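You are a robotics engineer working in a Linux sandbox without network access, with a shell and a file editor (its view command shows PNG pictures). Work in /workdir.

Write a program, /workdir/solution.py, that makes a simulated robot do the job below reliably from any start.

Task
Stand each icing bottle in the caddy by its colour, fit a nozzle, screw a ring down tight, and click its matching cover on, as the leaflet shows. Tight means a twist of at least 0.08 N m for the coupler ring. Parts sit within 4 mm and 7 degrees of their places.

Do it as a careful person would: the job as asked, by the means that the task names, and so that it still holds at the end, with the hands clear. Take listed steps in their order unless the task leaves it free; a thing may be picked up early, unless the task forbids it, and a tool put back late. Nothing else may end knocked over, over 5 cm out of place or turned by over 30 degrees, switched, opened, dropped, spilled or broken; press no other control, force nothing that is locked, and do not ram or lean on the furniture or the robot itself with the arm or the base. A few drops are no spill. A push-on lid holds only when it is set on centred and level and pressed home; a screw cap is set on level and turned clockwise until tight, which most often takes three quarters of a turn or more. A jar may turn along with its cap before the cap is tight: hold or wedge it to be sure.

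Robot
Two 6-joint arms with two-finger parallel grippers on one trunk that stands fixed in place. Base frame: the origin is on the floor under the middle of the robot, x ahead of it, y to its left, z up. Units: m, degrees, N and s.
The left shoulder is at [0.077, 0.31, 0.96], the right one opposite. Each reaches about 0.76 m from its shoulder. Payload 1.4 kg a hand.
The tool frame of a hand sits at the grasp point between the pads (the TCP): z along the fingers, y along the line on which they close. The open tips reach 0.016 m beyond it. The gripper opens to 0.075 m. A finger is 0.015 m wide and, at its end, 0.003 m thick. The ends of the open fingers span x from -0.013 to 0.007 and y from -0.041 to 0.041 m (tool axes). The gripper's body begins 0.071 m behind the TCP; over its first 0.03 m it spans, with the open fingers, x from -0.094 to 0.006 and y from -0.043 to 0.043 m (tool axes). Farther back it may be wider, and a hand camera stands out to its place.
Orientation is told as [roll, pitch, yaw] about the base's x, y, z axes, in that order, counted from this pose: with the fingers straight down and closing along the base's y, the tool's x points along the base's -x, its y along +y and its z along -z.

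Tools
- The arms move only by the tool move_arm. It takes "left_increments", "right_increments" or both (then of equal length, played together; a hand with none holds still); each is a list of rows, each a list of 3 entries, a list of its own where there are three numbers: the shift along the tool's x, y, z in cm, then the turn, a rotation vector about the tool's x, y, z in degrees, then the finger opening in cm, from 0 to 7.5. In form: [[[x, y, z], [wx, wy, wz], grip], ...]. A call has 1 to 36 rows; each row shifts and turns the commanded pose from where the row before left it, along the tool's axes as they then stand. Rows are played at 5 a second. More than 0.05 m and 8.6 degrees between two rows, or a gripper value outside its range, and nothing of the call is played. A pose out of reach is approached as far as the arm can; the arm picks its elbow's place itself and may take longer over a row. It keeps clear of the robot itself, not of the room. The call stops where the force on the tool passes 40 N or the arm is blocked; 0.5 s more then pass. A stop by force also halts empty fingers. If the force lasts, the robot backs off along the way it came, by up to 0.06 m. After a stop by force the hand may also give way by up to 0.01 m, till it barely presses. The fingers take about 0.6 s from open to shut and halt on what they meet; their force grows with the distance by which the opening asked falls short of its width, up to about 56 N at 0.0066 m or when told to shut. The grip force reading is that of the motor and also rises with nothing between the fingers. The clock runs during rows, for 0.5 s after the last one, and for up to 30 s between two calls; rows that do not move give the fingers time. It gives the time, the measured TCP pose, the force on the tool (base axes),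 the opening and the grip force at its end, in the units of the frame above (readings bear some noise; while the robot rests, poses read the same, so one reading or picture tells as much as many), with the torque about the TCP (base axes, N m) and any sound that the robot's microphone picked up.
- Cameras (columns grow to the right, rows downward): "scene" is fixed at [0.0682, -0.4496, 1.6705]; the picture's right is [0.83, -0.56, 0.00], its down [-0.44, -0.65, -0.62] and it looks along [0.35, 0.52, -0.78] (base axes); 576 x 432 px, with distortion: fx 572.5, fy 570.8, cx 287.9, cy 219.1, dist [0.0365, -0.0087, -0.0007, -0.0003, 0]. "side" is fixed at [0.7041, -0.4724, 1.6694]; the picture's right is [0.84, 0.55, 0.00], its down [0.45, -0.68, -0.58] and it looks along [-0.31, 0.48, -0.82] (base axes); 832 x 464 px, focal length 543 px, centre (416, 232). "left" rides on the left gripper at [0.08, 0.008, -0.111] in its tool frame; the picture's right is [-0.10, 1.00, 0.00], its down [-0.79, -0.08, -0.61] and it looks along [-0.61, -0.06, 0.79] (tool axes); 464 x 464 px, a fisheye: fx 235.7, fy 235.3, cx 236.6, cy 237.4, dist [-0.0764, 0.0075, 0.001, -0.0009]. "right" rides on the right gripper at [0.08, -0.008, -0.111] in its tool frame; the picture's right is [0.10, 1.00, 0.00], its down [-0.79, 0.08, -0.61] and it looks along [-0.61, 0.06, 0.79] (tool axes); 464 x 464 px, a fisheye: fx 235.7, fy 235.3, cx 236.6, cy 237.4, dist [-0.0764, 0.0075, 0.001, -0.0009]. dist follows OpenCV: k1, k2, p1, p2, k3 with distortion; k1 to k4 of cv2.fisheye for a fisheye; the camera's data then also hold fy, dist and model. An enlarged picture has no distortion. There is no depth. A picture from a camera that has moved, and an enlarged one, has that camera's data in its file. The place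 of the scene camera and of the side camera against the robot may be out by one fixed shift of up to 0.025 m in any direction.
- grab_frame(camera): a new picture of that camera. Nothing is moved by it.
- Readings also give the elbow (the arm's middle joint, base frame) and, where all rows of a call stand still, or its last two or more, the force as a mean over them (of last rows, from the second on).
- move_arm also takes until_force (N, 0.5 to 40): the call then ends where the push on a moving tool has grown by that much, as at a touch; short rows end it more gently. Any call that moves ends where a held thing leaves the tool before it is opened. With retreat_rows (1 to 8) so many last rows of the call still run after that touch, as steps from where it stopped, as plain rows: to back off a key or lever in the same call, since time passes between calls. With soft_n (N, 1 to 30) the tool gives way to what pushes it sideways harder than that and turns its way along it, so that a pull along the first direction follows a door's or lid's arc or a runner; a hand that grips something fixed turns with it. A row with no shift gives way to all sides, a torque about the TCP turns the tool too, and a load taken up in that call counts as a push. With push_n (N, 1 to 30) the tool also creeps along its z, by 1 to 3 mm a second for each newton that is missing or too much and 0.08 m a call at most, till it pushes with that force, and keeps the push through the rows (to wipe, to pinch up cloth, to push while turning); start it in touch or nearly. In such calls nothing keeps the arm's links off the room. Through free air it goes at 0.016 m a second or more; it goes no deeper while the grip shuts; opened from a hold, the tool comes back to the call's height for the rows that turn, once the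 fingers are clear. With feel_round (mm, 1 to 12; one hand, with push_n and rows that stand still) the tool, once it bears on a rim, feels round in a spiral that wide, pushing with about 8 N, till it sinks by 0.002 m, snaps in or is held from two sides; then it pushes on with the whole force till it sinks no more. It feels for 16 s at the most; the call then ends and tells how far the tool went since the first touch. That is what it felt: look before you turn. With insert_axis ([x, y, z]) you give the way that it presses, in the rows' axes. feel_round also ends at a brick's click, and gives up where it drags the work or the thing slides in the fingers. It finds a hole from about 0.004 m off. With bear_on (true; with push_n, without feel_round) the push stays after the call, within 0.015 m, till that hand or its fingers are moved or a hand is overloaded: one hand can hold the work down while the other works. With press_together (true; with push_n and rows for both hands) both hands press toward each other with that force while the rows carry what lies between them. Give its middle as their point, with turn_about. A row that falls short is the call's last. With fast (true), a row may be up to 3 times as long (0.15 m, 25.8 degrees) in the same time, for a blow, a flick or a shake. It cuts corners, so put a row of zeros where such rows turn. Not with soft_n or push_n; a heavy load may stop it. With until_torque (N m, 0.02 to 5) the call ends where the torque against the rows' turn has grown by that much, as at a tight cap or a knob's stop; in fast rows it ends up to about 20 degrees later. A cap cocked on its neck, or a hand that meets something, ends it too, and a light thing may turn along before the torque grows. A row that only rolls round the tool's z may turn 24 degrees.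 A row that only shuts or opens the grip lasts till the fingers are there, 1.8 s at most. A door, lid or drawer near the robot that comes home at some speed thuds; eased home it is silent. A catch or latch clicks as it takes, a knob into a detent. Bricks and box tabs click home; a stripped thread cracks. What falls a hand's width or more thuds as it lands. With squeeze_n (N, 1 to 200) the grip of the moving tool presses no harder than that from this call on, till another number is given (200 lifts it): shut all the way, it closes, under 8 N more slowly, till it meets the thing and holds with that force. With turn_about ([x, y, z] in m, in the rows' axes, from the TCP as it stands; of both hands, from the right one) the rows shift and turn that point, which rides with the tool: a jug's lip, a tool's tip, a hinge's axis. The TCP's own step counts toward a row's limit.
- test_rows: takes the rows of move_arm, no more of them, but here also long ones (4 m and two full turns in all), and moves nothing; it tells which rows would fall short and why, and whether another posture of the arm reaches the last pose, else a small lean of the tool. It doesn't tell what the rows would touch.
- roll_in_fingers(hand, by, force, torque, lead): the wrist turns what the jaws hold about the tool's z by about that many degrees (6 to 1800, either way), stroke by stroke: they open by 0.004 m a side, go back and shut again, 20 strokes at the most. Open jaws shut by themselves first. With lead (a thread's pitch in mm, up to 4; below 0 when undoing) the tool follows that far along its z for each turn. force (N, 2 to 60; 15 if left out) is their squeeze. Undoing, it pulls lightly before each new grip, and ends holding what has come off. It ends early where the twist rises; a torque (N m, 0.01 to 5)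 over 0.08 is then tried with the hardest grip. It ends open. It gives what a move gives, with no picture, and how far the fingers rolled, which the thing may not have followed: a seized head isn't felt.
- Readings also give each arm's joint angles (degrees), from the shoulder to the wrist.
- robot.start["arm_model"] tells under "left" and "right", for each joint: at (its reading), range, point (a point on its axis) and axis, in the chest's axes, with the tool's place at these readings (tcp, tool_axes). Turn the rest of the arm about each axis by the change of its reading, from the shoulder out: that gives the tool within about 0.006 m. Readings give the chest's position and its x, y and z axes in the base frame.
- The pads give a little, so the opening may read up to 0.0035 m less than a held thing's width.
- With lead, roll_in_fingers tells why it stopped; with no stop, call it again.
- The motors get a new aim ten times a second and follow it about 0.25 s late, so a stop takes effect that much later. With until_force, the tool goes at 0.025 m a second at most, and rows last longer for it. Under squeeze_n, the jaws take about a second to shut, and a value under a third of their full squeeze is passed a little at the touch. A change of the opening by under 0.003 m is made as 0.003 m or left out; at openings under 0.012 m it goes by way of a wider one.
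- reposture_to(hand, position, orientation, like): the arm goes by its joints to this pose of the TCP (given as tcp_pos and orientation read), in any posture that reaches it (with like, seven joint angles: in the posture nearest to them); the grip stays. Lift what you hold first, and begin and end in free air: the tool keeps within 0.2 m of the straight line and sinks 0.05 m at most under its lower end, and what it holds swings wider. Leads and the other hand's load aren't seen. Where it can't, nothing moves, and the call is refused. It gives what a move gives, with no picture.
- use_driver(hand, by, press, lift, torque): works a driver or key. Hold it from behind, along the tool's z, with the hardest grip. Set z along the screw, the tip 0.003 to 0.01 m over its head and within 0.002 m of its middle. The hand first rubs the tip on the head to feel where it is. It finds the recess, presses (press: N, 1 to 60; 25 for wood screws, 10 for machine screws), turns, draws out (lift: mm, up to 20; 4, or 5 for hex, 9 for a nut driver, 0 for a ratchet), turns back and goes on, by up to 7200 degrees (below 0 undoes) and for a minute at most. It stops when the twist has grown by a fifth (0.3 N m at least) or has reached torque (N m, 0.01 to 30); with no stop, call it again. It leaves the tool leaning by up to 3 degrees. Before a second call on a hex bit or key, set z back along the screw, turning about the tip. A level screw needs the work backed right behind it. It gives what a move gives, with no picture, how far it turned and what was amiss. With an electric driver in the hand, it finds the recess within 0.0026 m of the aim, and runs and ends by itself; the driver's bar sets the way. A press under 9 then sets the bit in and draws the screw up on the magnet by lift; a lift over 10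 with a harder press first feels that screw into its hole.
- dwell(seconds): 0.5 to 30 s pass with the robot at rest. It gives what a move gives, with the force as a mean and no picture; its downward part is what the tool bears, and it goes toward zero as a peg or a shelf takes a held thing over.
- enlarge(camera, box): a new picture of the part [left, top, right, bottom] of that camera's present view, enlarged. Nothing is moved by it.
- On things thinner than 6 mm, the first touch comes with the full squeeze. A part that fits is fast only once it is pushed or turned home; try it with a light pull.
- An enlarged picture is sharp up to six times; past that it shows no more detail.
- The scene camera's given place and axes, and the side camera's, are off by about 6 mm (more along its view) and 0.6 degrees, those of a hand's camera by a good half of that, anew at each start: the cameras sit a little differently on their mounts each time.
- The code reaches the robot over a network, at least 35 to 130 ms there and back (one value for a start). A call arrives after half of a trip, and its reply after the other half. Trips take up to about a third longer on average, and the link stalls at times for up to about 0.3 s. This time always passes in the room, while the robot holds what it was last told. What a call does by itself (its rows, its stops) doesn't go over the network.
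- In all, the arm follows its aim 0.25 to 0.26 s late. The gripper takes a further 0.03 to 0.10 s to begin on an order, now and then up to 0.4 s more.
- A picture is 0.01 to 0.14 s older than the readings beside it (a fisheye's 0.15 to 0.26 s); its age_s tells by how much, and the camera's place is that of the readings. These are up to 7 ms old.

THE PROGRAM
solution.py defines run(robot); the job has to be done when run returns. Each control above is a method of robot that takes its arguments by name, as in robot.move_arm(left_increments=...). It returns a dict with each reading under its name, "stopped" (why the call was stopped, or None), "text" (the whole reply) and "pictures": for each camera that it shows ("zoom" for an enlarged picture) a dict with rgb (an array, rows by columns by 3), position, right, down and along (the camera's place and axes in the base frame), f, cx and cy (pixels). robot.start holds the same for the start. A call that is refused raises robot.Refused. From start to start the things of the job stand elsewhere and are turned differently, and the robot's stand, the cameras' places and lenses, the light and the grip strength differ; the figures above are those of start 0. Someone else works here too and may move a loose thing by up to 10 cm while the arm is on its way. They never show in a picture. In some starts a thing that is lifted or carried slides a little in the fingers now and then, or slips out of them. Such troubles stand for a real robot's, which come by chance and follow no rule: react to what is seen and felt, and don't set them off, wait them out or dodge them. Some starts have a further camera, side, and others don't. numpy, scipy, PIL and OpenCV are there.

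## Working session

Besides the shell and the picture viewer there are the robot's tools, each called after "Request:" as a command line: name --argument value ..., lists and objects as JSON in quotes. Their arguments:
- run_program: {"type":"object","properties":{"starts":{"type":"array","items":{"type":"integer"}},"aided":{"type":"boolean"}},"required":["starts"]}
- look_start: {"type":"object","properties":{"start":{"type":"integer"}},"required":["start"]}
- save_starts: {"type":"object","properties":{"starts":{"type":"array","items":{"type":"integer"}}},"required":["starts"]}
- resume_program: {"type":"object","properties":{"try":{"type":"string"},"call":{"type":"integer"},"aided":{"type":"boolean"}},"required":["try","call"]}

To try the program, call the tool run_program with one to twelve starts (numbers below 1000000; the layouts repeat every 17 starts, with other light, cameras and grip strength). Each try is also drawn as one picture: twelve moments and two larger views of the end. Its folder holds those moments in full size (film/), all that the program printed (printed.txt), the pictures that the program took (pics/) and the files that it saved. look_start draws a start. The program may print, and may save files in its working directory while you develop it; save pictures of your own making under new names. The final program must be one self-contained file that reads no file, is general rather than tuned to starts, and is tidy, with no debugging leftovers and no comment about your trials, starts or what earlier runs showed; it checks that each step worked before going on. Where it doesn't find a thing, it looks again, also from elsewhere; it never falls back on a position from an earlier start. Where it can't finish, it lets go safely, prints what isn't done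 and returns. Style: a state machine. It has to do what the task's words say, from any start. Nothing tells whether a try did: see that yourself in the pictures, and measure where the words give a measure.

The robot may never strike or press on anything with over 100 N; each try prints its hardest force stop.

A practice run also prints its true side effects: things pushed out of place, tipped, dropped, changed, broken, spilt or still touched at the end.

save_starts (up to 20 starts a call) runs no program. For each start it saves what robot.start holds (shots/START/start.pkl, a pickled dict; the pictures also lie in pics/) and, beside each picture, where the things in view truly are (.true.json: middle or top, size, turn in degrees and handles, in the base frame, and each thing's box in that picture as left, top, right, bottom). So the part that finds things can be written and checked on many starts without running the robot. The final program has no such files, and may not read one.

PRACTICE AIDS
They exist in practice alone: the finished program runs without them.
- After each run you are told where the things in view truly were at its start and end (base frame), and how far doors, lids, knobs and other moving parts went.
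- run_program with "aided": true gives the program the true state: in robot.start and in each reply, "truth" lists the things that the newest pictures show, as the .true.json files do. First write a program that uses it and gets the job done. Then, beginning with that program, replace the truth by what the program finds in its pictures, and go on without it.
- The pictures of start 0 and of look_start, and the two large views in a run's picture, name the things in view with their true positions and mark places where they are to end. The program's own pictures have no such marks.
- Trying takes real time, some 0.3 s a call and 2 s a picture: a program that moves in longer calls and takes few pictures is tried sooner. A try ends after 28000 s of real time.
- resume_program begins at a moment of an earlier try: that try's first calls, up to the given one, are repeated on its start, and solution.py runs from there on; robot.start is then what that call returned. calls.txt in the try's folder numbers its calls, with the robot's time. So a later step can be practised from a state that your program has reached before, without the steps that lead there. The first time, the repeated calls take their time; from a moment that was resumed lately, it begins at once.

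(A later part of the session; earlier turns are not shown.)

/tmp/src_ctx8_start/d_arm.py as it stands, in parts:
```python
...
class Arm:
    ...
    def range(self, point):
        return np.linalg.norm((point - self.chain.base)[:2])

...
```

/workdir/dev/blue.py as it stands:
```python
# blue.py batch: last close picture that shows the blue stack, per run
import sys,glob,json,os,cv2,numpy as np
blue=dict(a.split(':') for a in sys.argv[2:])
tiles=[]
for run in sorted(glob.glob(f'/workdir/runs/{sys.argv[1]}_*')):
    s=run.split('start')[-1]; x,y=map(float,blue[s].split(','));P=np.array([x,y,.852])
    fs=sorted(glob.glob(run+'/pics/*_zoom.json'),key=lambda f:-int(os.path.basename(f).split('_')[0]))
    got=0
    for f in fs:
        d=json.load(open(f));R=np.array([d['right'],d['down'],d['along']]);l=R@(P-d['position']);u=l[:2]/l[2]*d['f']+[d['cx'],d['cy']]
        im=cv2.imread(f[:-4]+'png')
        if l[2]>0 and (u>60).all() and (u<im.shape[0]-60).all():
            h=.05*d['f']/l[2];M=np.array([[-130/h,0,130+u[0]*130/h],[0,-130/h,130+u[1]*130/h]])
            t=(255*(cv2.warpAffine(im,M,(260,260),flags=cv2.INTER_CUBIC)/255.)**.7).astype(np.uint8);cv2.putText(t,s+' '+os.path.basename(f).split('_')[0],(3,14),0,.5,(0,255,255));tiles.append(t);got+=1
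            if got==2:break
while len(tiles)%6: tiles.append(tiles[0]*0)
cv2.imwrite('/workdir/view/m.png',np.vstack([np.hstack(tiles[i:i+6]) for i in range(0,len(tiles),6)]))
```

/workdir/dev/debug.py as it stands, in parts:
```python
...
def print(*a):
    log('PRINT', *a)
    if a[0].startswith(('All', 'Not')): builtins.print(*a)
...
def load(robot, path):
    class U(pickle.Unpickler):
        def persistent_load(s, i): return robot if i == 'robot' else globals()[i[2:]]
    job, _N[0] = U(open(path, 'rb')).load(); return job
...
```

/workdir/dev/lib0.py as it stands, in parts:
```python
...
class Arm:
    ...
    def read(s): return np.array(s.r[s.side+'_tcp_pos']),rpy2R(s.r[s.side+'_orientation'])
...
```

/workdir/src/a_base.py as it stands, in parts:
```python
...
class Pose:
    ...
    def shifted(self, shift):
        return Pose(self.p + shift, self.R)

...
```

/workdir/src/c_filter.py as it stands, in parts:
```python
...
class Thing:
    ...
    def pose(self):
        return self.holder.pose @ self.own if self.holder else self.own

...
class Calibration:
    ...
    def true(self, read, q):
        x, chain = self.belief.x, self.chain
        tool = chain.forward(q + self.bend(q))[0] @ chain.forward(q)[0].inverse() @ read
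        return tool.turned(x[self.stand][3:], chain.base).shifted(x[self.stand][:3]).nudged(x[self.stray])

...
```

View /workdir/view/ends028.png

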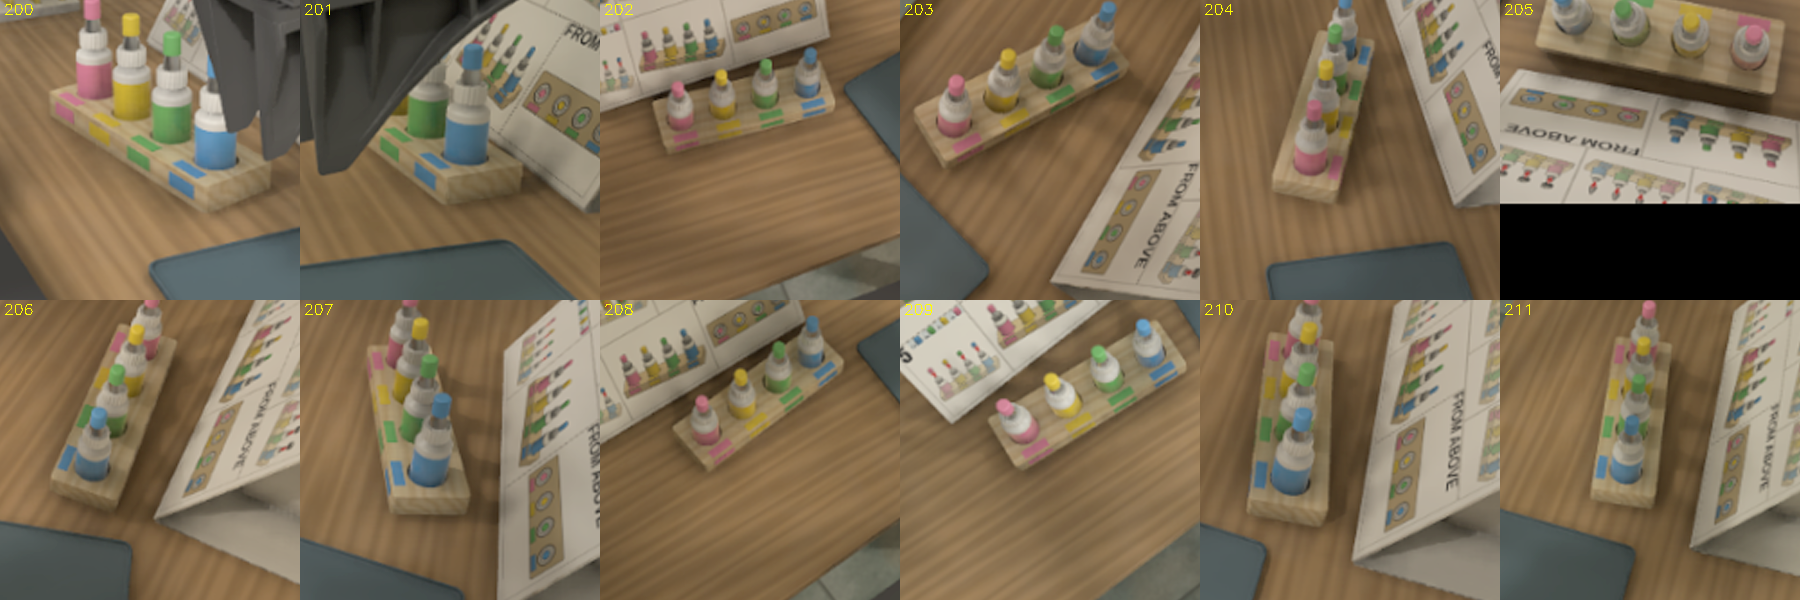

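```bash
cd /workdir/runs/028_start210/pics; python3 - <<'E'
import glob,cv2,numpy as np,os
fs=sorted([f for f in glob.glob('*.png') if 225<int(f.split('_')[0])<345],key=lambda f:int(f.split('_')[0]))
t=[]
for f in fs:
    im=cv2.resize((255*(cv2.imread(f)[::-1,::-1]/255.)**.7).astype(np.uint8),(230,230),interpolation=cv2.INTER_AREA);cv2.putText(im,f[:-4],(3,14),0,.5,(0,255,255));t.append(im)
while len(t)%8:t.append(t[0]*0)
cv2.imwrite('/workdir/view/m.png',np.vstack([np.hstack(t[i:i+8]) for i in range(0,len(t),8)]))
E
```

```text
(no output)
```

View /workdir/view/m.png

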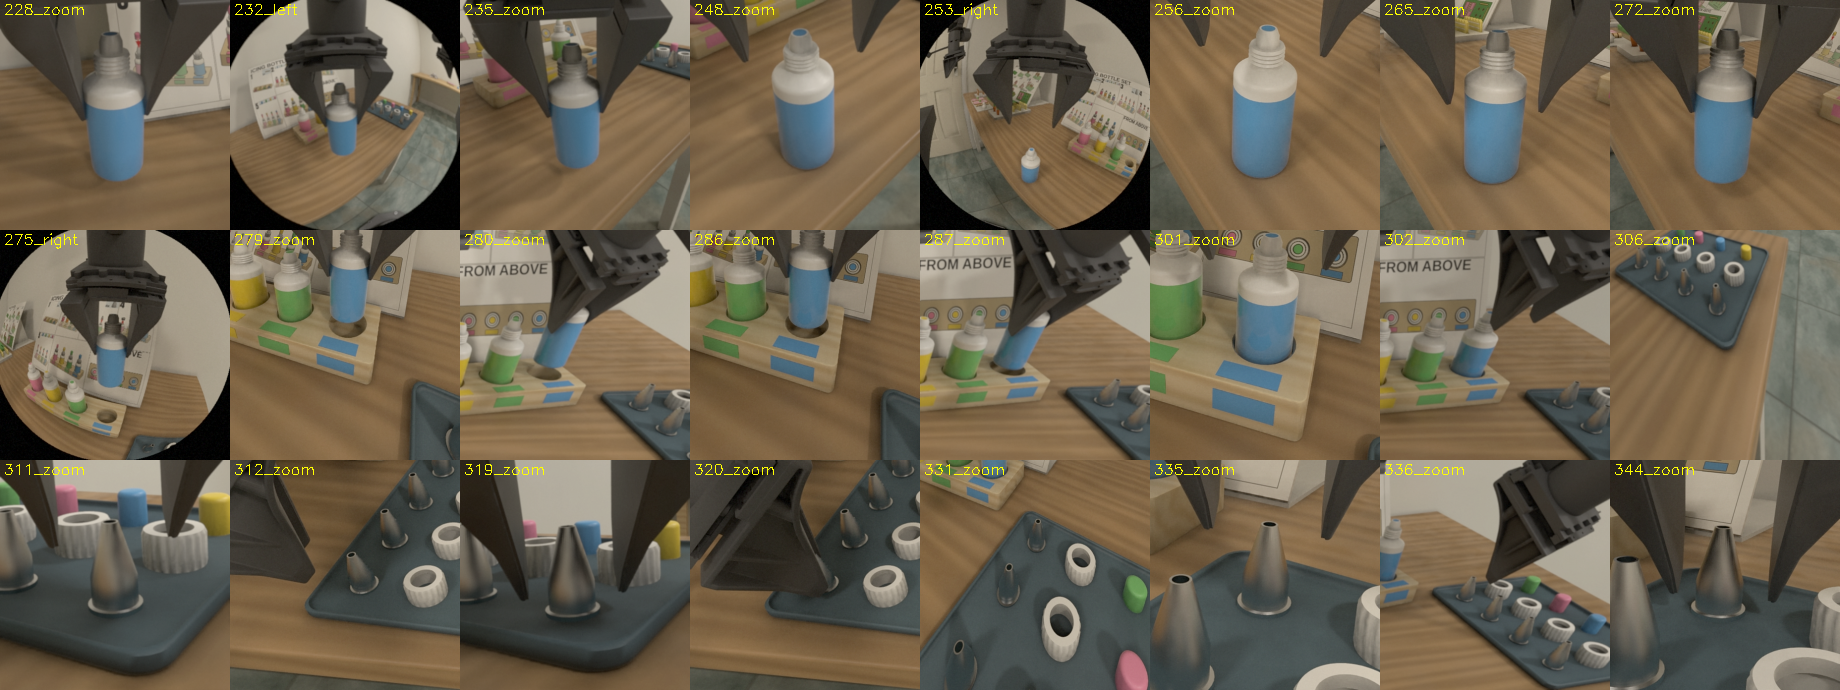

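```bash
cd /workdir; cat dev/dry.py; ls shots | tr '\n' ' '; python3 - <<'E'
import json,glob
for s in range(17):
    T={}
    for f in glob.glob(f'shots/{s}/**/*.true.json',recursive=True):
        d=json.load(open(f));d=d if isinstance(d,list) else d.get('things',d)
        for t in d: T[(t['name'],tuple(t['centre']))]=t
    c=[t for t in T.values() if 'caddy' in t['name']];b=[t['centre'][:2] for t in T.values() if t['name'].endswith('bottle')];r=[t['centre'][:2] for t in T.values() if t['name'].endswith('ring')]
    import numpy as np
    print(s,c and (c[0]['centre'][:2],c[0]['yaw']),'bottles',np.min(b,0),np.max(b,0),'rings',np.mean(r,0).round(2))
E
```

```text
# plans the whole job from a run's first full checkpoint, without moving
from rp import *
import time
DEG=S.DEG
for run in sys.argv[1:]:
    d=sorted(glob.glob(f'/workdir/runs/*_start{run}'))
    job=None
    for dd in d[::-1]:
        for f in sorted(glob.glob(dd+'/ck/*_choose.ck'))[:6]:
            try: j=S.load(object(),f)
            except Exception as e: break
            if not j.world.unfound() and not any(p.holder for p in j.world.parts): job=j;break
        if job: break
    if not job: print(run,'no ck');continue
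    job.__dict__.setdefault('shunned',[]);w=job.world;out=[];t=time.time()
    while True:
        try: st=S.Job.__dict__['choose'](job).__name__
        except S.Trouble as e: out.append(f'TROUBLE {e}');break
        if st=='fetch':
            g=job.grasp;out.append(f"{job.part.shape.name[0]}{g.arm.side[0].upper()}{g.tilt/DEG:.0f}{'*' if job.spot else ''}")
            if job.spot: job.part.put(job.spot.foot,S.sigmas(1,1,1,0))
            else:
                c,p=job.seat_of(*job.step);job.part.put(p,S.sigmas(1,1,1,0),c);job.part.fast=job.part.shape is S.COVER
        elif st=='screw':
            g,a,b=S.Planner(w,job.AMPLE_MARGIN).stroke(job.site_of(job.part));out.append(f'({(a-b)/DEG:.0f})');job.part.fast=True;job.part.anchor=job.part.anchor.shifted(-.006*S.UP)
        else: break
        if len(out)>60: break
    print(run,int(run)%17,' '.join(out),f'{time.time()-t:.0f}s',flush=True)
0 1 10 11 12 13 14 15 16 2 3 4 5 6 7 8 9 0 ([0.505, 0.102], 66.0) bottles [0.417 0.334] [0.554 0.484] rings [ 0.49 -0.19]
1 ([0.421, 0.087], -91.0) bottles [0.209 0.24 ] [0.379 0.415] rings [ 0.33 -0.17]
2 ([0.542, 0.113], -85.0) bottles [0.356 0.204] [0.453 0.444] rings [ 0.55 -0.15]
3 ([0.482, 0.063], -75.0) bottles [0.329 0.249] [0.47  0.382] rings [ 0.44 -0.22]
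4 ([0.513, -0.008], -85.0) bottles [0.383 0.191] [0.535 0.334] rings [ 0.4  -0.26]
5 ([0.527, 0.159], -94.0) bottles [0.38  0.138] [0.694 0.457] rings [ 0.47 -0.09]
6 ([0.612, -0.049], -85.0) bottles [ 0.419 -0.029] [0.623 0.228] rings [ 0.49 -0.3 ]
7 ([0.479, 0.049], -83.0) bottles [0.317 0.238] [0.6   0.379] rings [ 0.42 -0.22]
8 ([0.454, 0.005], -90.0) bottles [0.275 0.015] [0.485 0.345] rings [ 0.37 -0.29]
9 ([0.52, 0.085], -94.0) bottles [0.363 0.15 ] [0.649 0.429] rings [ 0.44 -0.18]
10 ([0.538, 0.096], -86.0) bottles [0.43  0.294] [0.517 0.498] rings [ 0.5  -0.17]
11 ([0.514, 0.105], -92.0) bottles [0.331 0.165] [0.504 0.486] rings [ 0.4  -0.14]
12 ([0.436, 0.073], -72.0) bottles [0.305 0.181] [0.547 0.421] rings [ 0.4  -0.18]
13 ([0.401, -0.05], -79.0) bottles [0.288 0.133] [0.432 0.292] rings [ 0.4  -0.33]
14 ([0.495, 0.028], -83.0) bottles [0.308 0.18 ] [0.626 0.343] rings [ 0.39 -0.27]
15 ([0.513, 0.039], -95.0) bottles [0.392 0.251] [0.604 0.463] rings [ 0.41 -0.22]
16 ([0.392, 0.05], 62.0) bottles [0.321 0.247] [0.553 0.37 ] rings [ 0.35 -0.21]
```

```bash
cd /workdir/dev; python3 - <<'E'
s=open('dry.py').read()
s=s.replace("for run in sys.argv[1:]:\n","for arg in sys.argv[1:]:\n    run,*sh=arg.split(',');sh=np.r_[[float(x)/1e3 for x in sh],0,0,0,0][:4]\n")
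s=s.replace("out=[];t=time.time()","out=[];t=time.time()\n    for th in w.things:\n        k=sh[:2] if th in (w.caddy,w.leaflet) else sh[2:]\n        th.anchor=th.anchor.shifted(np.r_[k,0])\n    out.append(str(w.caddy.pose.p[:2].round(3)))")
s=s.replace("print(run,int","print(arg,int")
open('dry.py','w').write(s)
E
(python3 dry.py 125 125,10 125,20 125,30 125,45 125,20,60 > /tmp/d1.txt 2>&1 &  python3 dry.py 121,60 121,80 121,100 124,80,0,60,0 120,0,0,-50,0 132,-40,0,-40,0 > /tmp/d2.txt 2>&1; wait); cat /tmp/d1.txt /tmp/d2.txt
```

```text
125 6 [ 0.618 -0.047] bL37 bL42 bR31 bL24* bR31 nR42 nR42 nR37 nR31 rR42 (60) rR37 (90) rR31 (105) rR16* rL37 (90) cR42 cR37 cR31 cR16* cL37 28s
125,10 6 [ 0.628 -0.047] bL37 bL42 bR37 bL24* bR31 nL42 nR42 nR37 nR37 rR42 (45) rR37 (75) rR37 (90) rR16* rL37 (75) cR42 cR37 cR37 cR16* cL37 29s
125,20 6 [ 0.638 -0.047] bL37 bR37 bL16* bR42 bL24* bR37 nL42 nR42 nR37 nR37 rR42 (30) rR42 (67) rR37 (90) rR16* rL42 (60) cR42 cR42 cR37 cR16* cL42 32s
125,30 6 [ 0.648 -0.047] bL42 bR37 bL16* bR42 bL24* bR37 nL42 nR42 nR42 nR37 rR42 (60) rR37 (75) rR16* rL42 (45) TROUBLE there is no way to bring a ring to its place 27s
125,45 6 [ 0.663 -0.047] bL42 bR42 bL24* bR37 TROUBLE there is no way to bring a bottle to its place 10s
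125,20,60 6 [0.638 0.013] bL37 bL42 bR42 bL24* bR37 nL42 nR42 nR42 nR16* nL42 rR42 (30) rR42 (60) rR16* rL37 (90) rR16* rL42 (60) cR42 cR42 cR16* cL37 cR16* cL42 46s
121,60 2 [0.602 0.108] bL24 bL24 bL31 bL37 nL37 nL31 nL31 nR42 rL42 (105) rL37 (105) rR42 (75) rR16* rL31 (97) cR42 cR16* cL24 cR16* cL31 cR31* cL31 37s
121,80 2 [0.622 0.108] bL24 bL31 bL37 bL42 nL37 nL31 nL37 nR42 rL42 (105) rL37 (105) rR42 (45) rR16* rL37 (90) cR42 cR16* cL31 cR16* cL31 cR31* cL37 36s
121,100 2 [0.642 0.108] bL31 bL31 bL37 bL42 nL37 nL37 nL42 TROUBLE there is no way to bring a nozzle to its place 11s
124,80,0,60,0 5 [0.606 0.153] bL24 bL24 bL24 TROUBLE there is no way to bring a bottle to its place 4s
120,0,0,-50,0 1 [0.423 0.091] bL-0 bL8 bL16 TROUBLE there is no way to bring a bottle to its place 3s
132,-40,0,-40,0 13 [ 0.355 -0.055] bL8 bL16 bR16 bL24 nR16 nR16 nR8 nL37 rR16 (120) rR16 (120) rR8 (120) rR-9 (120) cR16 cR16 cR16 cR8 13s
```

Request:
run_program --starts '[212,213,214,215,216,220,221,222,223,226,227,244]' --aided false

```text
start 212: the program ran to its end; ended at 1844 s after 1358 calls; force stops 0; side effects: none; picture: runs/029_start212/film.png
truly, at the start (base frame, m): bottle caddy middle [0.454, 0.005, 0.754], turned -90.0 degrees; pink icing bottle middle [0.338, 0.211, 0.787], turned -108.0 degrees; piping nozzle middle [0.288, -0.241, 0.76], turned -89.0 degrees; yellow icing bottle middle [0.406, 0.226, 0.787], turned -37.0 degrees; piping nozzle middle [0.339, -0.24, 0.76], turned -89.0 degrees; green icing bottle middle [0.275, 0.015, 0.787], turned 5.0 degrees; piping nozzle middle [0.39, -0.239, 0.76], turned -89.0 degrees; blue icing bottle middle [0.485, 0.345, 0.787], turned 82.0 degrees; piping nozzle middle [0.441, -0.238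, 0.76], turned -89.0 degrees; coupler ring middle [0.289, -0.291, 0.752], turned -89.0 degrees; pink nozzle cover middle [0.392, -0.339, 0.754], turned -89.0 degrees; coupler ring middle [0.34, -0.29, 0.752], turned -89.0 degrees; yellow nozzle cover middle [0.29, -0.341, 0.754], turned -89.0 degrees; coupler ring middle [0.391, -0.289, 0.752], turned -89.0 degrees; green nozzle cover middle [0.443, -0.338, 0.754], turned -89.0 degrees; coupler ring middle [0.442, -0.288, 0.752], turned -89.0 degrees
truly, at the end (base frame, m): bottle caddy middle [0.454, 0.005, 0.754], turned -90.0 degrees; pink icing bottle middle [0.454, 0.104, 0.795], turned 142.0 degrees; piping nozzle middle [0.453, -0.093, 0.848], turned -118.0 degrees; yellow icing bottle middle [0.455, 0.039, 0.795], turned -104.0 degrees; piping nozzle middle [0.455, -0.028, 0.848], turned -167.0 degrees; green icing bottle middle [0.455, -0.028, 0.795], turned -88.0 degrees; piping nozzle middle [0.456, 0.039, 0.848], turned -105.0 degrees; blue icing bottle middle [0.453, -0.093, 0.795], turned -25.0 degrees; piping nozzle middle [0.454, 0.104, 0.848], turned -155.0 degrees; coupler ring middle [0.453, -0.093, 0.83], turned 59.0 degrees; pink nozzle cover middle [0.454, 0.104, 0.863], turned -37.0 degrees; coupler ring middle [0.455, -0.028, 0.83], turned 19.0 degrees; yellow nozzle cover middle [0.456, 0.039, 0.863], turned -97.0 degrees; coupler ring middle [0.455, 0.039, 0.83], turned 84.0 degrees; green nozzle cover middle [0.455, -0.028, 0.863], turned -48.0 degrees; coupler ring middle [0.454, 0.104, 0.83], turned 34.0 degrees
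lower: the ring is held up 4 mm over its place
All four bottles are fitted.

start 213: the program ran to its end; ended at 1869 s after 1438 calls; force stops 0; side effects: none; picture: runs/029_start213/film.png
truly, at the start (base frame, m): bottle caddy middle [0.52, 0.085, 0.754], turned -94.0 degrees; pink icing bottle middle [0.364, 0.429, 0.787], turned 55.0 degrees; piping nozzle middle [0.367, -0.126, 0.76], turned -94.0 degrees; yellow icing bottle middle [0.568, 0.334, 0.787], turned 165.0 degrees; piping nozzle middle [0.418, -0.13, 0.76], turned -94.0 degrees; green icing bottle middle [0.377, 0.15, 0.787], turned 166.0 degrees; piping nozzle middle [0.468, -0.134, 0.76], turned -94.0 degrees; blue icing bottle middle [0.649, 0.421, 0.787], turned 36.0 degrees; piping nozzle middle [0.519, -0.138, 0.76], turned -94.0 degrees; coupler ring middle [0.363, -0.176, 0.752], turned -94.0 degrees; pink nozzle cover middle [0.461, -0.234, 0.754], turned -94.0 degrees; coupler ring middle [0.414, -0.18, 0.752], turned -94.0 degrees; yellow nozzle cover middle [0.359, -0.226, 0.754], turned -94.0 degrees; coupler ring middle [0.465, -0.184, 0.752], turned -94.0 degrees; green nozzle cover middle [0.512, -0.238, 0.754], turned -94.0 degrees; coupler ring middle [0.516, -0.188, 0.752], turned -94.0 degrees
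truly, at the end (base frame, m): bottle caddy middle [0.52, 0.085, 0.754], turned -94.0 degrees; pink icing bottle middle [0.528, 0.185, 0.795], turned -39.0 degrees; piping nozzle middle [0.523, 0.118, 0.848], turned -117.0 degrees; yellow icing bottle middle [0.523, 0.117, 0.795], turned 91.0 degrees; piping nozzle middle [0.513, -0.012, 0.848], turned -136.0 degrees; green icing bottle middle [0.517, 0.054, 0.795], turned 107.0 degrees; piping nozzle middle [0.516, 0.054, 0.848], turned -179.0 degrees; blue icing bottle middle [0.513, -0.012, 0.795], turned -55.0 degrees; piping nozzle middle [0.528, 0.185, 0.848], turned -119.0 degrees; coupler ring middle [0.513, -0.012, 0.83], turned 45.0 degrees; pink nozzle cover middle [0.528, 0.185, 0.863], turned -57.0 degrees; coupler ring middle [0.517, 0.054, 0.83], turned 51.0 degrees; yellow nozzle cover middle [0.523, 0.118, 0.863], turned -57.0 degrees; coupler ring middle [0.523, 0.117, 0.83], turned 65.0 degrees; green nozzle cover middle [0.516, 0.054, 0.863], turned -51.0 degrees; coupler ring middle [0.528, 0.185, 0.83], turned 65.0 degrees
lower: the nozzle is held up 9 mm over its place
fetch: the nozzle is not where it was
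carry: things have moved where the green cover is to go
All four bottles are fitted.

start 214: the program ran to its end; ended at 2185 s after 1613 calls; force stops 0; side effects: none; picture: runs/029_start214/film.png
truly, at the start (base frame, m): bottle caddy middle [0.538, 0.096, 0.754], turned -86.0 degrees; pink icing bottle middle [0.503, 0.374, 0.787], turned 27.0 degrees; piping nozzle middle [0.424, -0.115, 0.76], turned -94.0 degrees; yellow icing bottle middle [0.503, 0.294, 0.787], turned 175.0 degrees; piping nozzle middle [0.475, -0.118, 0.76], turned -94.0 degrees; green icing bottle middle [0.43, 0.369, 0.787], turned -98.0 degrees; piping nozzle middle [0.525, -0.121, 0.76], turned -94.0 degrees; blue icing bottle middle [0.517, 0.498, 0.787], turned -26.0 degrees; piping nozzle middle [0.576, -0.125, 0.76], turned -94.0 degrees; coupler ring middle [0.42, -0.164, 0.752], turned -94.0 degrees; pink nozzle cover middle [0.519, -0.221, 0.754], turned -94.0 degrees; coupler ring middle [0.471, -0.168, 0.752], turned -94.0 degrees; yellow nozzle cover middle [0.417, -0.214, 0.754], turned -94.0 degrees; coupler ring middle [0.522, -0.171, 0.752], turned -94.0 degrees; green nozzle cover middle [0.57, -0.224, 0.754], turned -94.0 degrees; coupler ring middle [0.573, -0.174, 0.752], turned -94.0 degrees
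truly, at the end (base frame, m): bottle caddy middle [0.54, 0.095, 0.754], turned -86.0 degrees; pink icing bottle middle [0.534, 0.195, 0.795], turned -98.0 degrees; piping nozzle middle [0.543, 0.064, 0.848], turned -121.0 degrees; yellow icing bottle middle [0.538, 0.129, 0.795], turned 124.0 degrees; piping nozzle middle [0.538, 0.128, 0.848], turned -114.0 degrees; green icing bottle middle [0.543, 0.063, 0.795], turned -174.0 degrees; piping nozzle middle [0.535, 0.195, 0.848], turned -164.0 degrees; blue icing bottle middle [0.547, -0.002, 0.795], turned -131.0 degrees; piping nozzle middle [0.547, -0.002, 0.848], turned -118.0 degrees; coupler ring middle [0.547, -0.002, 0.83], turned 70.0 degrees; pink nozzle cover middle [0.535, 0.195, 0.863], turned -23.0 degrees; coupler ring middle [0.538, 0.129, 0.83], turned 68.0 degrees; yellow nozzle cover middle [0.538, 0.128, 0.863], turned -60.0 degrees; coupler ring middle [0.534, 0.195, 0.83], turned 16.0 degrees; green nozzle cover middle [0.543, 0.064, 0.863], turned -67.0 degrees; coupler ring middle [0.543, 0.063, 0.83], turned 57.0 degrees
fetch: the nozzle is not where it was
All four bottles are fitted.

start 215: the program ran to its end; ended at 1891 s after 1404 calls; force stops 0; side effects: none; picture: runs/029_start215/film.png
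truly, at the start (base frame, m): bottle caddy middle [0.513, 0.105, 0.754], turned -92.0 degrees; pink icing bottle middle [0.331, 0.487, 0.787], turned -109.0 degrees; piping nozzle middle [0.324, -0.091, 0.76], turned -90.0 degrees; yellow icing bottle middle [0.4, 0.165, 0.787], turned -131.0 degrees; piping nozzle middle [0.375, -0.092, 0.76], turned -90.0 degrees; green icing bottle middle [0.369, 0.282, 0.787], turned -179.0 degrees; piping nozzle middle [0.426, -0.092, 0.76], turned -90.0 degrees; blue icing bottle middle [0.503, 0.41, 0.787], turned -91.0 degrees; piping nozzle middle [0.477, -0.092, 0.76], turned -90.0 degrees; coupler ring middle [0.323, -0.141, 0.752], turned -90.0 degrees; pink nozzle cover middle [0.425, -0.192, 0.754], turned -90.0 degrees; coupler ring middle [0.374, -0.142, 0.752], turned -90.0 degrees; yellow nozzle cover middle [0.323, -0.191, 0.754], turned -90.0 degrees; coupler ring middle [0.425, -0.142, 0.752], turned -90.0 degrees; green nozzle cover middle [0.476, -0.192, 0.754], turned -90.0 degrees; coupler ring middle [0.476, -0.142, 0.752], turned -90.0 degrees
truly, at the end (base frame, m): bottle caddy middle [0.515, 0.105, 0.754], turned -92.0 degrees; pink icing bottle middle [0.298, 0.431, 0.759], turned -29.0 degrees; piping nozzle middle [0.324, -0.091, 0.76], turned -90.0 degrees; yellow icing bottle middle [0.514, 0.139, 0.795], turned 172.0 degrees; piping nozzle middle [0.511, 0.006, 0.848], turned -112.0 degrees; green icing bottle middle [0.515, 0.074, 0.795], turned 46.0 degrees; piping nozzle middle [0.515, 0.074, 0.848], turned 178.0 degrees; blue icing bottle middle [0.512, 0.006, 0.795], turned -169.0 degrees; piping nozzle middle [0.515, 0.139, 0.848], turned -125.0 degrees; coupler ring middle [0.323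, -0.141, 0.752], turned -90.0 degrees; pink nozzle cover middle [0.425, -0.192, 0.754], turned -90.0 degrees; coupler ring middle [0.512, 0.006, 0.83], turned 61.0 degrees; yellow nozzle cover middle [0.515, 0.139, 0.863], turned -48.0 degrees; coupler ring middle [0.515, 0.074, 0.83], turned 1.0 degrees; green nozzle cover middle [0.515, 0.074, 0.863], turned -65.0 degrees; coupler ring middle [0.514, 0.139, 0.83], turned 57.0 degrees
carry: the left arm stopped: stopped in row 7 (left hand): the held thing left the tool; the commanded pose is now the measured one
choose: there is no way to bring a bottle to its place
choose: there is no way to bring a bottle to its place
choose: there is no way to bring a bottle to its place
choose: there is no way to bring a bottle to its place
choose: there is no way to bring a bottle to its place
choose: there is no way to bring a bottle to its place
choose: there is no way to bring a bottle to its place
choose: there is no way to bring a bottle to its place
choose: there is no way to bring a bottle to its place
choose: there is no way to bring a bottle to its place
choose: there is no way to bring a bottle to its place
Not done: bottle of the pink stack, nozzle of the pink stack, ring of the pink stack, cover of the pink stack

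start 216: the program ran to its end; ended at 1796 s after 1325 calls; force stops 0; side effects: none; picture: runs/029_start216/film.png
truly, at the start (base frame, m): bottle caddy middle [0.436, 0.073, 0.754], turned -72.0 degrees; pink icing bottle middle [0.457, 0.421, 0.787], turned -57.0 degrees; piping nozzle middle [0.325, -0.128, 0.76], turned -93.0 degrees; yellow icing bottle middle [0.431, 0.257, 0.787], turned -110.0 degrees; piping nozzle middle [0.376, -0.131, 0.76], turned -93.0 degrees; green icing bottle middle [0.305, 0.181, 0.787], turned -124.0 degrees; piping nozzle middle [0.427, -0.133, 0.76], turned -93.0 degrees; blue icing bottle middle [0.547, 0.353, 0.787], turned -88.0 degrees; piping nozzle middle [0.478, -0.136, 0.76], turned -93.0 degrees; coupler ring middle [0.323, -0.178, 0.752], turned -93.0 degrees; pink nozzle cover middle [0.422, -0.233, 0.754], turned -93.0 degrees; coupler ring middle [0.374, -0.181, 0.752], turned -93.0 degrees; yellow nozzle cover middle [0.32, -0.228, 0.754], turned -93.0 degrees; coupler ring middle [0.425, -0.183, 0.752], turned -93.0 degrees; green nozzle cover middle [0.473, -0.236, 0.754], turned -93.0 degrees; coupler ring middle [0.475, -0.186, 0.752], turned -93.0 degrees
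truly, at the end (base frame, m): bottle caddy middle [0.435, 0.075, 0.754], turned -73.0 degrees; pink icing bottle middle [0.405, 0.168, 0.795], turned -149.0 degrees; piping nozzle middle [0.466, -0.019, 0.848], turned -125.0 degrees; yellow icing bottle middle [0.424, 0.107, 0.795], turned 177.0 degrees; piping nozzle middle [0.445, 0.043, 0.848], turned -127.0 degrees; green icing bottle middle [0.445, 0.043, 0.795], turned 162.0 degrees; piping nozzle middle [0.424, 0.107, 0.848], turned -124.0 degrees; blue icing bottle middle [0.466, -0.019, 0.795], turned 175.0 degrees; piping nozzle middle [0.405, 0.168, 0.848], turned -118.0 degrees; coupler ring middle [0.445, 0.043, 0.83], turned 62.0 degrees; pink nozzle cover middle [0.405, 0.168, 0.863], turned -50.0 degrees; coupler ring middle [0.466, -0.019, 0.83], turned 52.0 degrees; yellow nozzle cover middle [0.424, 0.107, 0.863], turned -59.0 degrees; coupler ring middle [0.424, 0.107, 0.83], turned 68.0 degrees; green nozzle cover middle [0.445, 0.043, 0.863], turned -60.0 degrees; coupler ring middle [0.405, 0.168, 0.83], turned 70.0 degrees
fetch: the ring is not where it was
All four bottles are fitted.

start 220: the program ran to its end; ended at 1796 s after 1343 calls; force stops 0; side effects: none; picture: runs/029_start220/film.png
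truly, at the start (base frame, m): bottle caddy middle [0.392, 0.05, 0.754], turned 62.0 degrees; pink icing bottle middle [0.321, 0.37, 0.787], turned 145.0 degrees; piping nozzle middle [0.284, -0.141, 0.76], turned -105.0 degrees; yellow icing bottle middle [0.43, 0.325, 0.787], turned -174.0 degrees; piping nozzle middle [0.334, -0.154, 0.76], turned -105.0 degrees; green icing bottle middle [0.384, 0.247, 0.787], turned -101.0 degrees; piping nozzle middle [0.383, -0.167, 0.76], turned -105.0 degrees; blue icing bottle middle [0.553, 0.338, 0.787], turned 108.0 degrees; piping nozzle middle [0.433, -0.18, 0.76], turned -105.0 degrees; coupler ring middle [0.272, -0.19, 0.752], turned -105.0 degrees; pink nozzle cover middle [0.358, -0.264, 0.754], turned -105.0 degrees; coupler ring middle [0.321, -0.202, 0.752], turned -105.0 degrees; yellow nozzle cover middle [0.259, -0.238, 0.754], turned -105.0 degrees; coupler ring middle [0.371, -0.215, 0.752], turned -105.0 degrees; green nozzle cover middle [0.407, -0.276, 0.754], turned -105.0 degrees; coupler ring middle [0.42, -0.228, 0.752], turned -105.0 degrees
truly, at the end (base frame, m): bottle caddy middle [0.392, 0.052, 0.754], turned 62.0 degrees; pink icing bottle middle [0.345, -0.036, 0.795], turned 27.0 degrees; piping nozzle middle [0.345, -0.037, 0.848], turned -145.0 degrees; yellow icing bottle middle [0.376, 0.024, 0.795], turned 93.0 degrees; piping nozzle middle [0.376, 0.023, 0.848], turned -128.0 degrees; green icing bottle middle [0.407, 0.08, 0.795], turned -175.0 degrees; piping nozzle middle [0.407, 0.08, 0.848], turned -117.0 degrees; blue icing bottle middle [0.439, 0.139, 0.795], turned 32.0 degrees; piping nozzle middle [0.439, 0.14, 0.848], turned -129.0 degrees; coupler ring middle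 [0.345, -0.036, 0.83], turned 41.0 degrees; pink nozzle cover middle [0.345, -0.037, 0.863], turned -70.0 degrees; coupler ring middle [0.376, 0.024, 0.83], turned 53.0 degrees; yellow nozzle cover middle [0.376, 0.023, 0.863], turned -78.0 degrees; coupler ring middle [0.407, 0.08, 0.83], turned 61.0 degrees; green nozzle cover middle [0.407, 0.08, 0.863], turned -60.0 degrees; coupler ring middle [0.439, 0.139, 0.83], turned 79.0 degrees
All four bottles are fitted.

start 221: the program ran to its end; ended at 1937 s after 1427 calls; force stops 0; side effects: none; picture: runs/029_start221/film.png
truly, at the start (base frame, m): bottle caddy middle [0.505, 0.102, 0.754], turned 66.0 degrees; pink icing bottle middle [0.522, 0.415, 0.787], turned 156.0 degrees; piping nozzle middle [0.419, -0.138, 0.76], turned -91.0 degrees; yellow icing bottle middle [0.505, 0.334, 0.787], turned 104.0 degrees; piping nozzle middle [0.47, -0.138, 0.76], turned -91.0 degrees; green icing bottle middle [0.417, 0.399, 0.787], turned -15.0 degrees; piping nozzle middle [0.521, -0.139, 0.76], turned -91.0 degrees; blue icing bottle middle [0.554, 0.484, 0.787], turned -73.0 degrees; piping nozzle middle [0.572, -0.14, 0.76], turned -91.0 degrees; coupler ring middle [0.418, -0.188, 0.752], turned -91.0 degrees; pink nozzle cover middle [0.52, -0.239, 0.754], turned -91.0 degrees; coupler ring middle [0.469, -0.188, 0.752], turned -91.0 degrees; yellow nozzle cover middle [0.418, -0.238, 0.754], turned -91.0 degrees; coupler ring middle [0.52, -0.189, 0.752], turned -91.0 degrees; green nozzle cover middle [0.571, -0.24, 0.754], turned -91.0 degrees; coupler ring middle [0.571, -0.19, 0.752], turned -91.0 degrees
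truly, at the end (base frame, m): bottle caddy middle [0.504, 0.104, 0.754], turned 66.0 degrees; pink icing bottle middle [0.463, 0.013, 0.795], turned 53.0 degrees; piping nozzle middle [0.516, 0.133, 0.848], turned -108.0 degrees; yellow icing bottle middle [0.489, 0.073, 0.795], turned 11.0 degrees; piping nozzle middle [0.464, 0.014, 0.848], turned -123.0 degrees; green icing bottle middle [0.517, 0.133, 0.795], turned -99.0 degrees; piping nozzle middle [0.544, 0.195, 0.848], turned -98.0 degrees; blue icing bottle middle [0.544, 0.194, 0.795], turned -158.0 degrees; piping nozzle middle [0.489, 0.073, 0.848], turned -131.0 degrees; coupler ring middle [0.463, 0.013, 0.83], turned 56.0 degrees; pink nozzle cover middle [0.464, 0.014, 0.863], turned -67.0 degrees; coupler ring middle [0.544, 0.194, 0.83], turned 60.0 degrees; yellow nozzle cover middle [0.489, 0.073, 0.863], turned -62.0 degrees; coupler ring middle [0.489, 0.073, 0.83], turned 55.0 degrees; green nozzle cover middle [0.516, 0.133, 0.863], turned -66.0 degrees; coupler ring middle [0.517, 0.133, 0.83], turned 98.0 degrees
fetch: the nozzle is not where it was
lower: the green cover is held up 9 mm over its place
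All four bottles are fitted.

start 222: the program ran to its end; ended at 1808 s after 1386 calls; force stops 0; side effects: none; picture: runs/029_start222/film.png
truly, at the start (base frame, m): bottle caddy middle [0.421, 0.087, 0.754], turned -91.0 degrees; pink icing bottle middle [0.246, 0.415, 0.787], turned 135.0 degrees; piping nozzle middle [0.27, -0.102, 0.76], turned -102.0 degrees; yellow icing bottle middle [0.312, 0.24, 0.787], turned 68.0 degrees; piping nozzle middle [0.32, -0.113, 0.76], turned -102.0 degrees; green icing bottle middle [0.209, 0.348, 0.787], turned 68.0 degrees; piping nozzle middle [0.37, -0.123, 0.76], turned -102.0 degrees; blue icing bottle middle [0.379, 0.396, 0.787], turned -51.0 degrees; piping nozzle middle [0.42, -0.134, 0.76], turned -102.0 degrees; coupler ring middle [0.26, -0.151, 0.752], turned -102.0 degrees; pink nozzle cover middle [0.349, -0.221, 0.754], turned -102.0 degrees; coupler ring middle [0.309, -0.161, 0.752], turned -102.0 degrees; yellow nozzle cover middle [0.249, -0.199, 0.754], turned -102.0 degrees; coupler ring middle [0.359, -0.172, 0.752], turned -102.0 degrees; green nozzle cover middle [0.398, -0.232, 0.754], turned -102.0 degrees; coupler ring middle [0.409, -0.183, 0.752], turned -102.0 degrees
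truly, at the end (base frame, m): bottle caddy middle [0.42, 0.09, 0.754], turned -91.0 degrees; pink icing bottle middle [0.422, 0.19, 0.795], turned 35.0 degrees; piping nozzle middle [0.419, 0.058, 0.848], turned -124.0 degrees; yellow icing bottle middle [0.421, 0.123, 0.795], turned 2.0 degrees; piping nozzle middle [0.418, -0.009, 0.848], turned -126.0 degrees; green icing bottle middle [0.419, 0.058, 0.795], turned 2.0 degrees; piping nozzle middle [0.421, 0.124, 0.848], turned -114.0 degrees; blue icing bottle middle [0.419, -0.009, 0.795], turned -153.0 degrees; piping nozzle middle [0.422, 0.189, 0.848], turned -112.0 degrees; coupler ring middle [0.419, -0.009, 0.83], turned 49.0 degrees; pink nozzle cover middle [0.422, 0.189, 0.863], turned -60.0 degrees; coupler ring middle [0.419, 0.058, 0.83], turned 56.0 degrees; yellow nozzle cover middle [0.421, 0.124, 0.863], turned -65.0 degrees; coupler ring middle [0.421, 0.123, 0.83], turned 57.0 degrees; green nozzle cover middle [0.419, 0.058, 0.863], turned -49.0 degrees; coupler ring middle [0.422, 0.19, 0.83], turned 67.0 degrees
carry: the left arm stopped: stopped in row 5 (left hand): the held thing left the tool; the commanded pose is now the measured one
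fetch: the nozzle is not where it was
carry: things have moved where the green cover is to go
All four bottles are fitted.

start 223: the program ran to its end; ended at 2004 s after 1536 calls; force stops 0; side effects: none; picture: runs/029_start223/film.png
truly, at the start (base frame, m): bottle caddy middle [0.542, 0.113, 0.754], turned -85.0 degrees; pink icing bottle middle [0.356, 0.444, 0.787], turned 150.0 degrees; piping nozzle middle [0.462, -0.129, 0.76], turned -72.0 degrees; yellow icing bottle middle [0.449, 0.282, 0.787], turned -168.0 degrees; piping nozzle middle [0.511, -0.114, 0.76], turned -72.0 degrees; green icing bottle middle [0.405, 0.204, 0.787], turned 80.0 degrees; piping nozzle middle [0.559, -0.098, 0.76], turned -72.0 degrees; blue icing bottle middle [0.453, 0.412, 0.787], turned 97.0 degrees; piping nozzle middle [0.608, -0.082, 0.76], turned -72.0 degrees; coupler ring middle [0.477, -0.177, 0.752], turned -72.0 degrees; pink nozzle cover middle [0.59, -0.193, 0.754], turned -72.0 degrees; coupler ring middle [0.526, -0.161, 0.752], turned -72.0 degrees; yellow nozzle cover middle [0.493, -0.224, 0.754], turned -72.0 degrees; coupler ring middle [0.575, -0.146, 0.752], turned -72.0 degrees; green nozzle cover middle [0.638, -0.178, 0.754], turned -72.0 degrees; coupler ring middle [0.623, -0.13, 0.752], turned -72.0 degrees
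truly, at the end (base frame, m): bottle caddy middle [0.544, 0.114, 0.754], turned -84.0 degrees; pink icing bottle middle [0.535, 0.214, 0.795], turned 65.0 degrees; piping nozzle middle [0.539, 0.147, 0.848], turned -89.0 degrees; yellow icing bottle middle [0.539, 0.147, 0.795], turned 130.0 degrees; piping nozzle middle [0.555, 0.016, 0.848], turned -72.0 degrees; green icing bottle middle [0.548, 0.081, 0.795], turned 20.0 degrees; piping nozzle middle [0.534, 0.214, 0.848], turned -104.0 degrees; blue icing bottle middle [0.554, 0.015, 0.795], turned 13.0 degrees; piping nozzle middle [0.548, 0.081, 0.848], turned -70.0 degrees; coupler ring middle [0.539, 0.147, 0.83], turned 92.0 degrees; pink nozzle cover middle [0.534, 0.214, 0.863], turned -6.0 degrees; coupler ring middle [0.535, 0.214, 0.83], turned 108.0 degrees; yellow nozzle cover middle [0.539, 0.147, 0.863], turned -3.0 degrees; coupler ring middle [0.554, 0.015, 0.83], turned 100.0 degrees; green nozzle cover middle [0.548, 0.081, 0.863], turned -45.0 degrees; coupler ring middle [0.548, 0.081, 0.83], turned 80.0 degrees
lower: a pose is out of the right arm's reach
lower: the ring is held up 4 mm over its place
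All four bottles are fitted.

start 226: the program ran to its end; ended at 1724 s after 1322 calls; force stops 0; side effects: none; picture: runs/029_start226/film.png
truly, at the start (base frame, m): bottle caddy middle [0.527, 0.159, 0.754], turned -94.0 degrees; pink icing bottle middle [0.483, 0.458, 0.787], turned -160.0 degrees; piping nozzle middle [0.397, -0.031, 0.76], turned -97.0 degrees; yellow icing bottle middle [0.525, 0.378, 0.787], turned -109.0 degrees; piping nozzle middle [0.448, -0.037, 0.76], turned -97.0 degrees; green icing bottle middle [0.38, 0.138, 0.787], turned 165.0 degrees; piping nozzle middle [0.498, -0.043, 0.76], turned -97.0 degrees; blue icing bottle middle [0.694, 0.395, 0.787], turned -10.0 degrees; piping nozzle middle [0.549, -0.048, 0.76], turned -97.0 degrees; coupler ring middle [0.391, -0.081, 0.752], turned -97.0 degrees; pink nozzle cover middle [0.487, -0.142, 0.754], turned -97.0 degrees; coupler ring middle [0.442, -0.086, 0.752], turned -97.0 degrees; yellow nozzle cover middle [0.386, -0.13, 0.754], turned -97.0 degrees; coupler ring middle [0.493, -0.092, 0.752], turned -97.0 degrees; green nozzle cover middle [0.538, -0.148, 0.754], turned -97.0 degrees; coupler ring middle [0.543, -0.098, 0.752], turned -97.0 degrees
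truly, at the end (base frame, m): bottle caddy middle [0.526, 0.16, 0.754], turned -94.0 degrees; pink icing bottle middle [0.532, 0.259, 0.795], turned 121.0 degrees; piping nozzle middle [0.518, 0.061, 0.848], turned -124.0 degrees; yellow icing bottle middle [0.527, 0.192, 0.795], turned -176.0 degrees; piping nozzle middle [0.522, 0.128, 0.848], turned -121.0 degrees; green icing bottle middle [0.523, 0.128, 0.795], turned 126.0 degrees; piping nozzle middle [0.527, 0.192, 0.848], turned -116.0 degrees; blue icing bottle middle [0.518, 0.06, 0.795], turned -76.0 degrees; piping nozzle middle [0.532, 0.258, 0.848], turned -119.0 degrees; coupler ring middle [0.518, 0.06, 0.83], turned 61.0 degrees; pink nozzle cover middle [0.532, 0.258, 0.863], turned -54.0 degrees; coupler ring middle [0.523, 0.128, 0.83], turned 63.0 degrees; yellow nozzle cover middle [0.527, 0.192, 0.863], turned -57.0 degrees; coupler ring middle [0.527, 0.192, 0.83], turned 68.0 degrees; green nozzle cover middle [0.522, 0.128, 0.863], turned -72.0 degrees; coupler ring middle [0.532, 0.259, 0.83], turned 64.0 degrees
All four bottles are fitted.

start 227: the program ran to its end; ended at 2135 s after 1670 calls; force stops 0; side effects: none; picture: runs/029_start227/film.png
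truly, at the start (base frame, m): bottle caddy middle [0.612, -0.049, 0.754], turned -85.0 degrees; pink icing bottle middle [0.445, 0.134, 0.787], turned -55.0 degrees; piping nozzle middle [0.413, -0.244, 0.76], turned -92.0 degrees; yellow icing bottle middle [0.515, 0.173, 0.787], turned 25.0 degrees; piping nozzle middle [0.464, -0.247, 0.76], turned -92.0 degrees; green icing bottle middle [0.419, -0.029, 0.787], turned -94.0 degrees; piping nozzle middle [0.515, -0.249, 0.76], turned -92.0 degrees; blue icing bottle middle [0.623, 0.228, 0.787], turned -109.0 degrees; piping nozzle middle [0.566, -0.251, 0.76], turned -92.0 degrees; coupler ring middle [0.411, -0.294, 0.752], turned -92.0 degrees; pink nozzle cover middle [0.511, -0.348, 0.754], turned -92.0 degrees; coupler ring middle [0.462, -0.296, 0.752], turned -92.0 degrees; yellow nozzle cover middle [0.409, -0.344, 0.754], turned -92.0 degrees; coupler ring middle [0.513, -0.299, 0.752], turned -92.0 degrees; green nozzle cover middle [0.562, -0.351, 0.754], turned -92.0 degrees; coupler ring middle [0.564, -0.301, 0.752], turned -92.0 degrees
truly, at the end (base frame, m): bottle caddy middle [0.603, -0.05, 0.754], turned -86.0 degrees; pink icing bottle middle [0.595, 0.049, 0.795], turned -96.0 degrees; piping nozzle middle [0.595, 0.049, 0.848], turned -98.0 degrees; yellow icing bottle middle [0.599, -0.016, 0.795], turned -41.0 degrees; piping nozzle middle [0.608, -0.15, 0.848], turned -84.0 degrees; green icing bottle middle [0.603, -0.084, 0.795], turned -133.0 degrees; piping nozzle middle [0.603, -0.084, 0.848], turned -99.0 degrees; blue icing bottle middle [0.608, -0.15, 0.795], turned -175.0 degrees; piping nozzle middle [0.599, -0.017, 0.848], turned -120.0 degrees; coupler ring middle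 [0.595, 0.049, 0.83], turned 105.0 degrees; pink nozzle cover middle [0.595, 0.049, 0.863], turned -53.0 degrees; coupler ring middle [0.608, -0.15, 0.83], turned 92.0 degrees; yellow nozzle cover middle [0.599, -0.017, 0.863], turned -57.0 degrees; coupler ring middle [0.603, -0.084, 0.83], turned 85.0 degrees; green nozzle cover middle [0.603, -0.084, 0.863], turned -65.0 degrees; coupler ring middle [0.599, -0.016, 0.83], turned 81.0 degrees
lower: the ring is held up 4 mm over its place
All four bottles are fitted.

start 244: the program ran to its end; ended at 2312 s after 1769 calls; force stops 0; side effects: none; picture: runs/029_start244/film.png
truly, at the start (base frame, m): bottle caddy middle [0.612, -0.049, 0.754], turned -85.0 degrees; pink icing bottle middle [0.445, 0.134, 0.787], turned -55.0 degrees; piping nozzle middle [0.413, -0.244, 0.76], turned -92.0 degrees; yellow icing bottle middle [0.515, 0.173, 0.787], turned 25.0 degrees; piping nozzle middle [0.464, -0.247, 0.76], turned -92.0 degrees; green icing bottle middle [0.419, -0.029, 0.787], turned -94.0 degrees; piping nozzle middle [0.515, -0.249, 0.76], turned -92.0 degrees; blue icing bottle middle [0.623, 0.228, 0.787], turned -109.0 degrees; piping nozzle middle [0.566, -0.251, 0.76], turned -92.0 degrees; coupler ring middle [0.411, -0.294, 0.752], turned -92.0 degrees; pink nozzle cover middle [0.511, -0.348, 0.754], turned -92.0 degrees; coupler ring middle [0.462, -0.296, 0.752], turned -92.0 degrees; yellow nozzle cover middle [0.409, -0.344, 0.754], turned -92.0 degrees; coupler ring middle [0.513, -0.299, 0.752], turned -92.0 degrees; green nozzle cover middle [0.562, -0.351, 0.754], turned -92.0 degrees; coupler ring middle [0.564, -0.301, 0.752], turned -92.0 degrees
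truly, at the end (base frame, m): bottle caddy middle [0.603, -0.048, 0.754], turned -89.0 degrees; pink icing bottle middle [0.6, 0.05, 0.795], turned -99.0 degrees; piping nozzle middle [0.602, -0.016, 0.848], turned -84.0 degrees; yellow icing bottle middle [0.602, -0.016, 0.795], turned -15.0 degrees; piping nozzle middle [0.6, 0.049, 0.848], turned -99.0 degrees; green icing bottle middle [0.603, -0.082, 0.795], turned -135.0 degrees; piping nozzle middle [0.603, -0.082, 0.848], turned -86.0 degrees; blue icing bottle middle [0.605, -0.147, 0.795], turned 179.0 degrees; piping nozzle middle [0.605, -0.147, 0.848], turned -62.0 degrees; coupler ring middle [0.6, 0.05, 0.83], turned 104.0 degrees; pink nozzle cover middle [0.6, 0.049, 0.863], turned -53.0 degrees; coupler ring middle [0.605, -0.147, 0.83], turned 88.0 degrees; yellow nozzle cover middle [0.602, -0.016, 0.863], turned -57.0 degrees; coupler ring middle [0.603, -0.082, 0.83], turned 82.0 degrees; green nozzle cover middle [0.603, -0.082, 0.863], turned -64.0 degrees; coupler ring middle [0.602, -0.016, 0.83], turned 112.0 degrees
lower: a pose is out of the right arm's reach
fetch: the nozzle is not where it was
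carry: things have moved where the green cover is to go
All four bottles are fitted.
```

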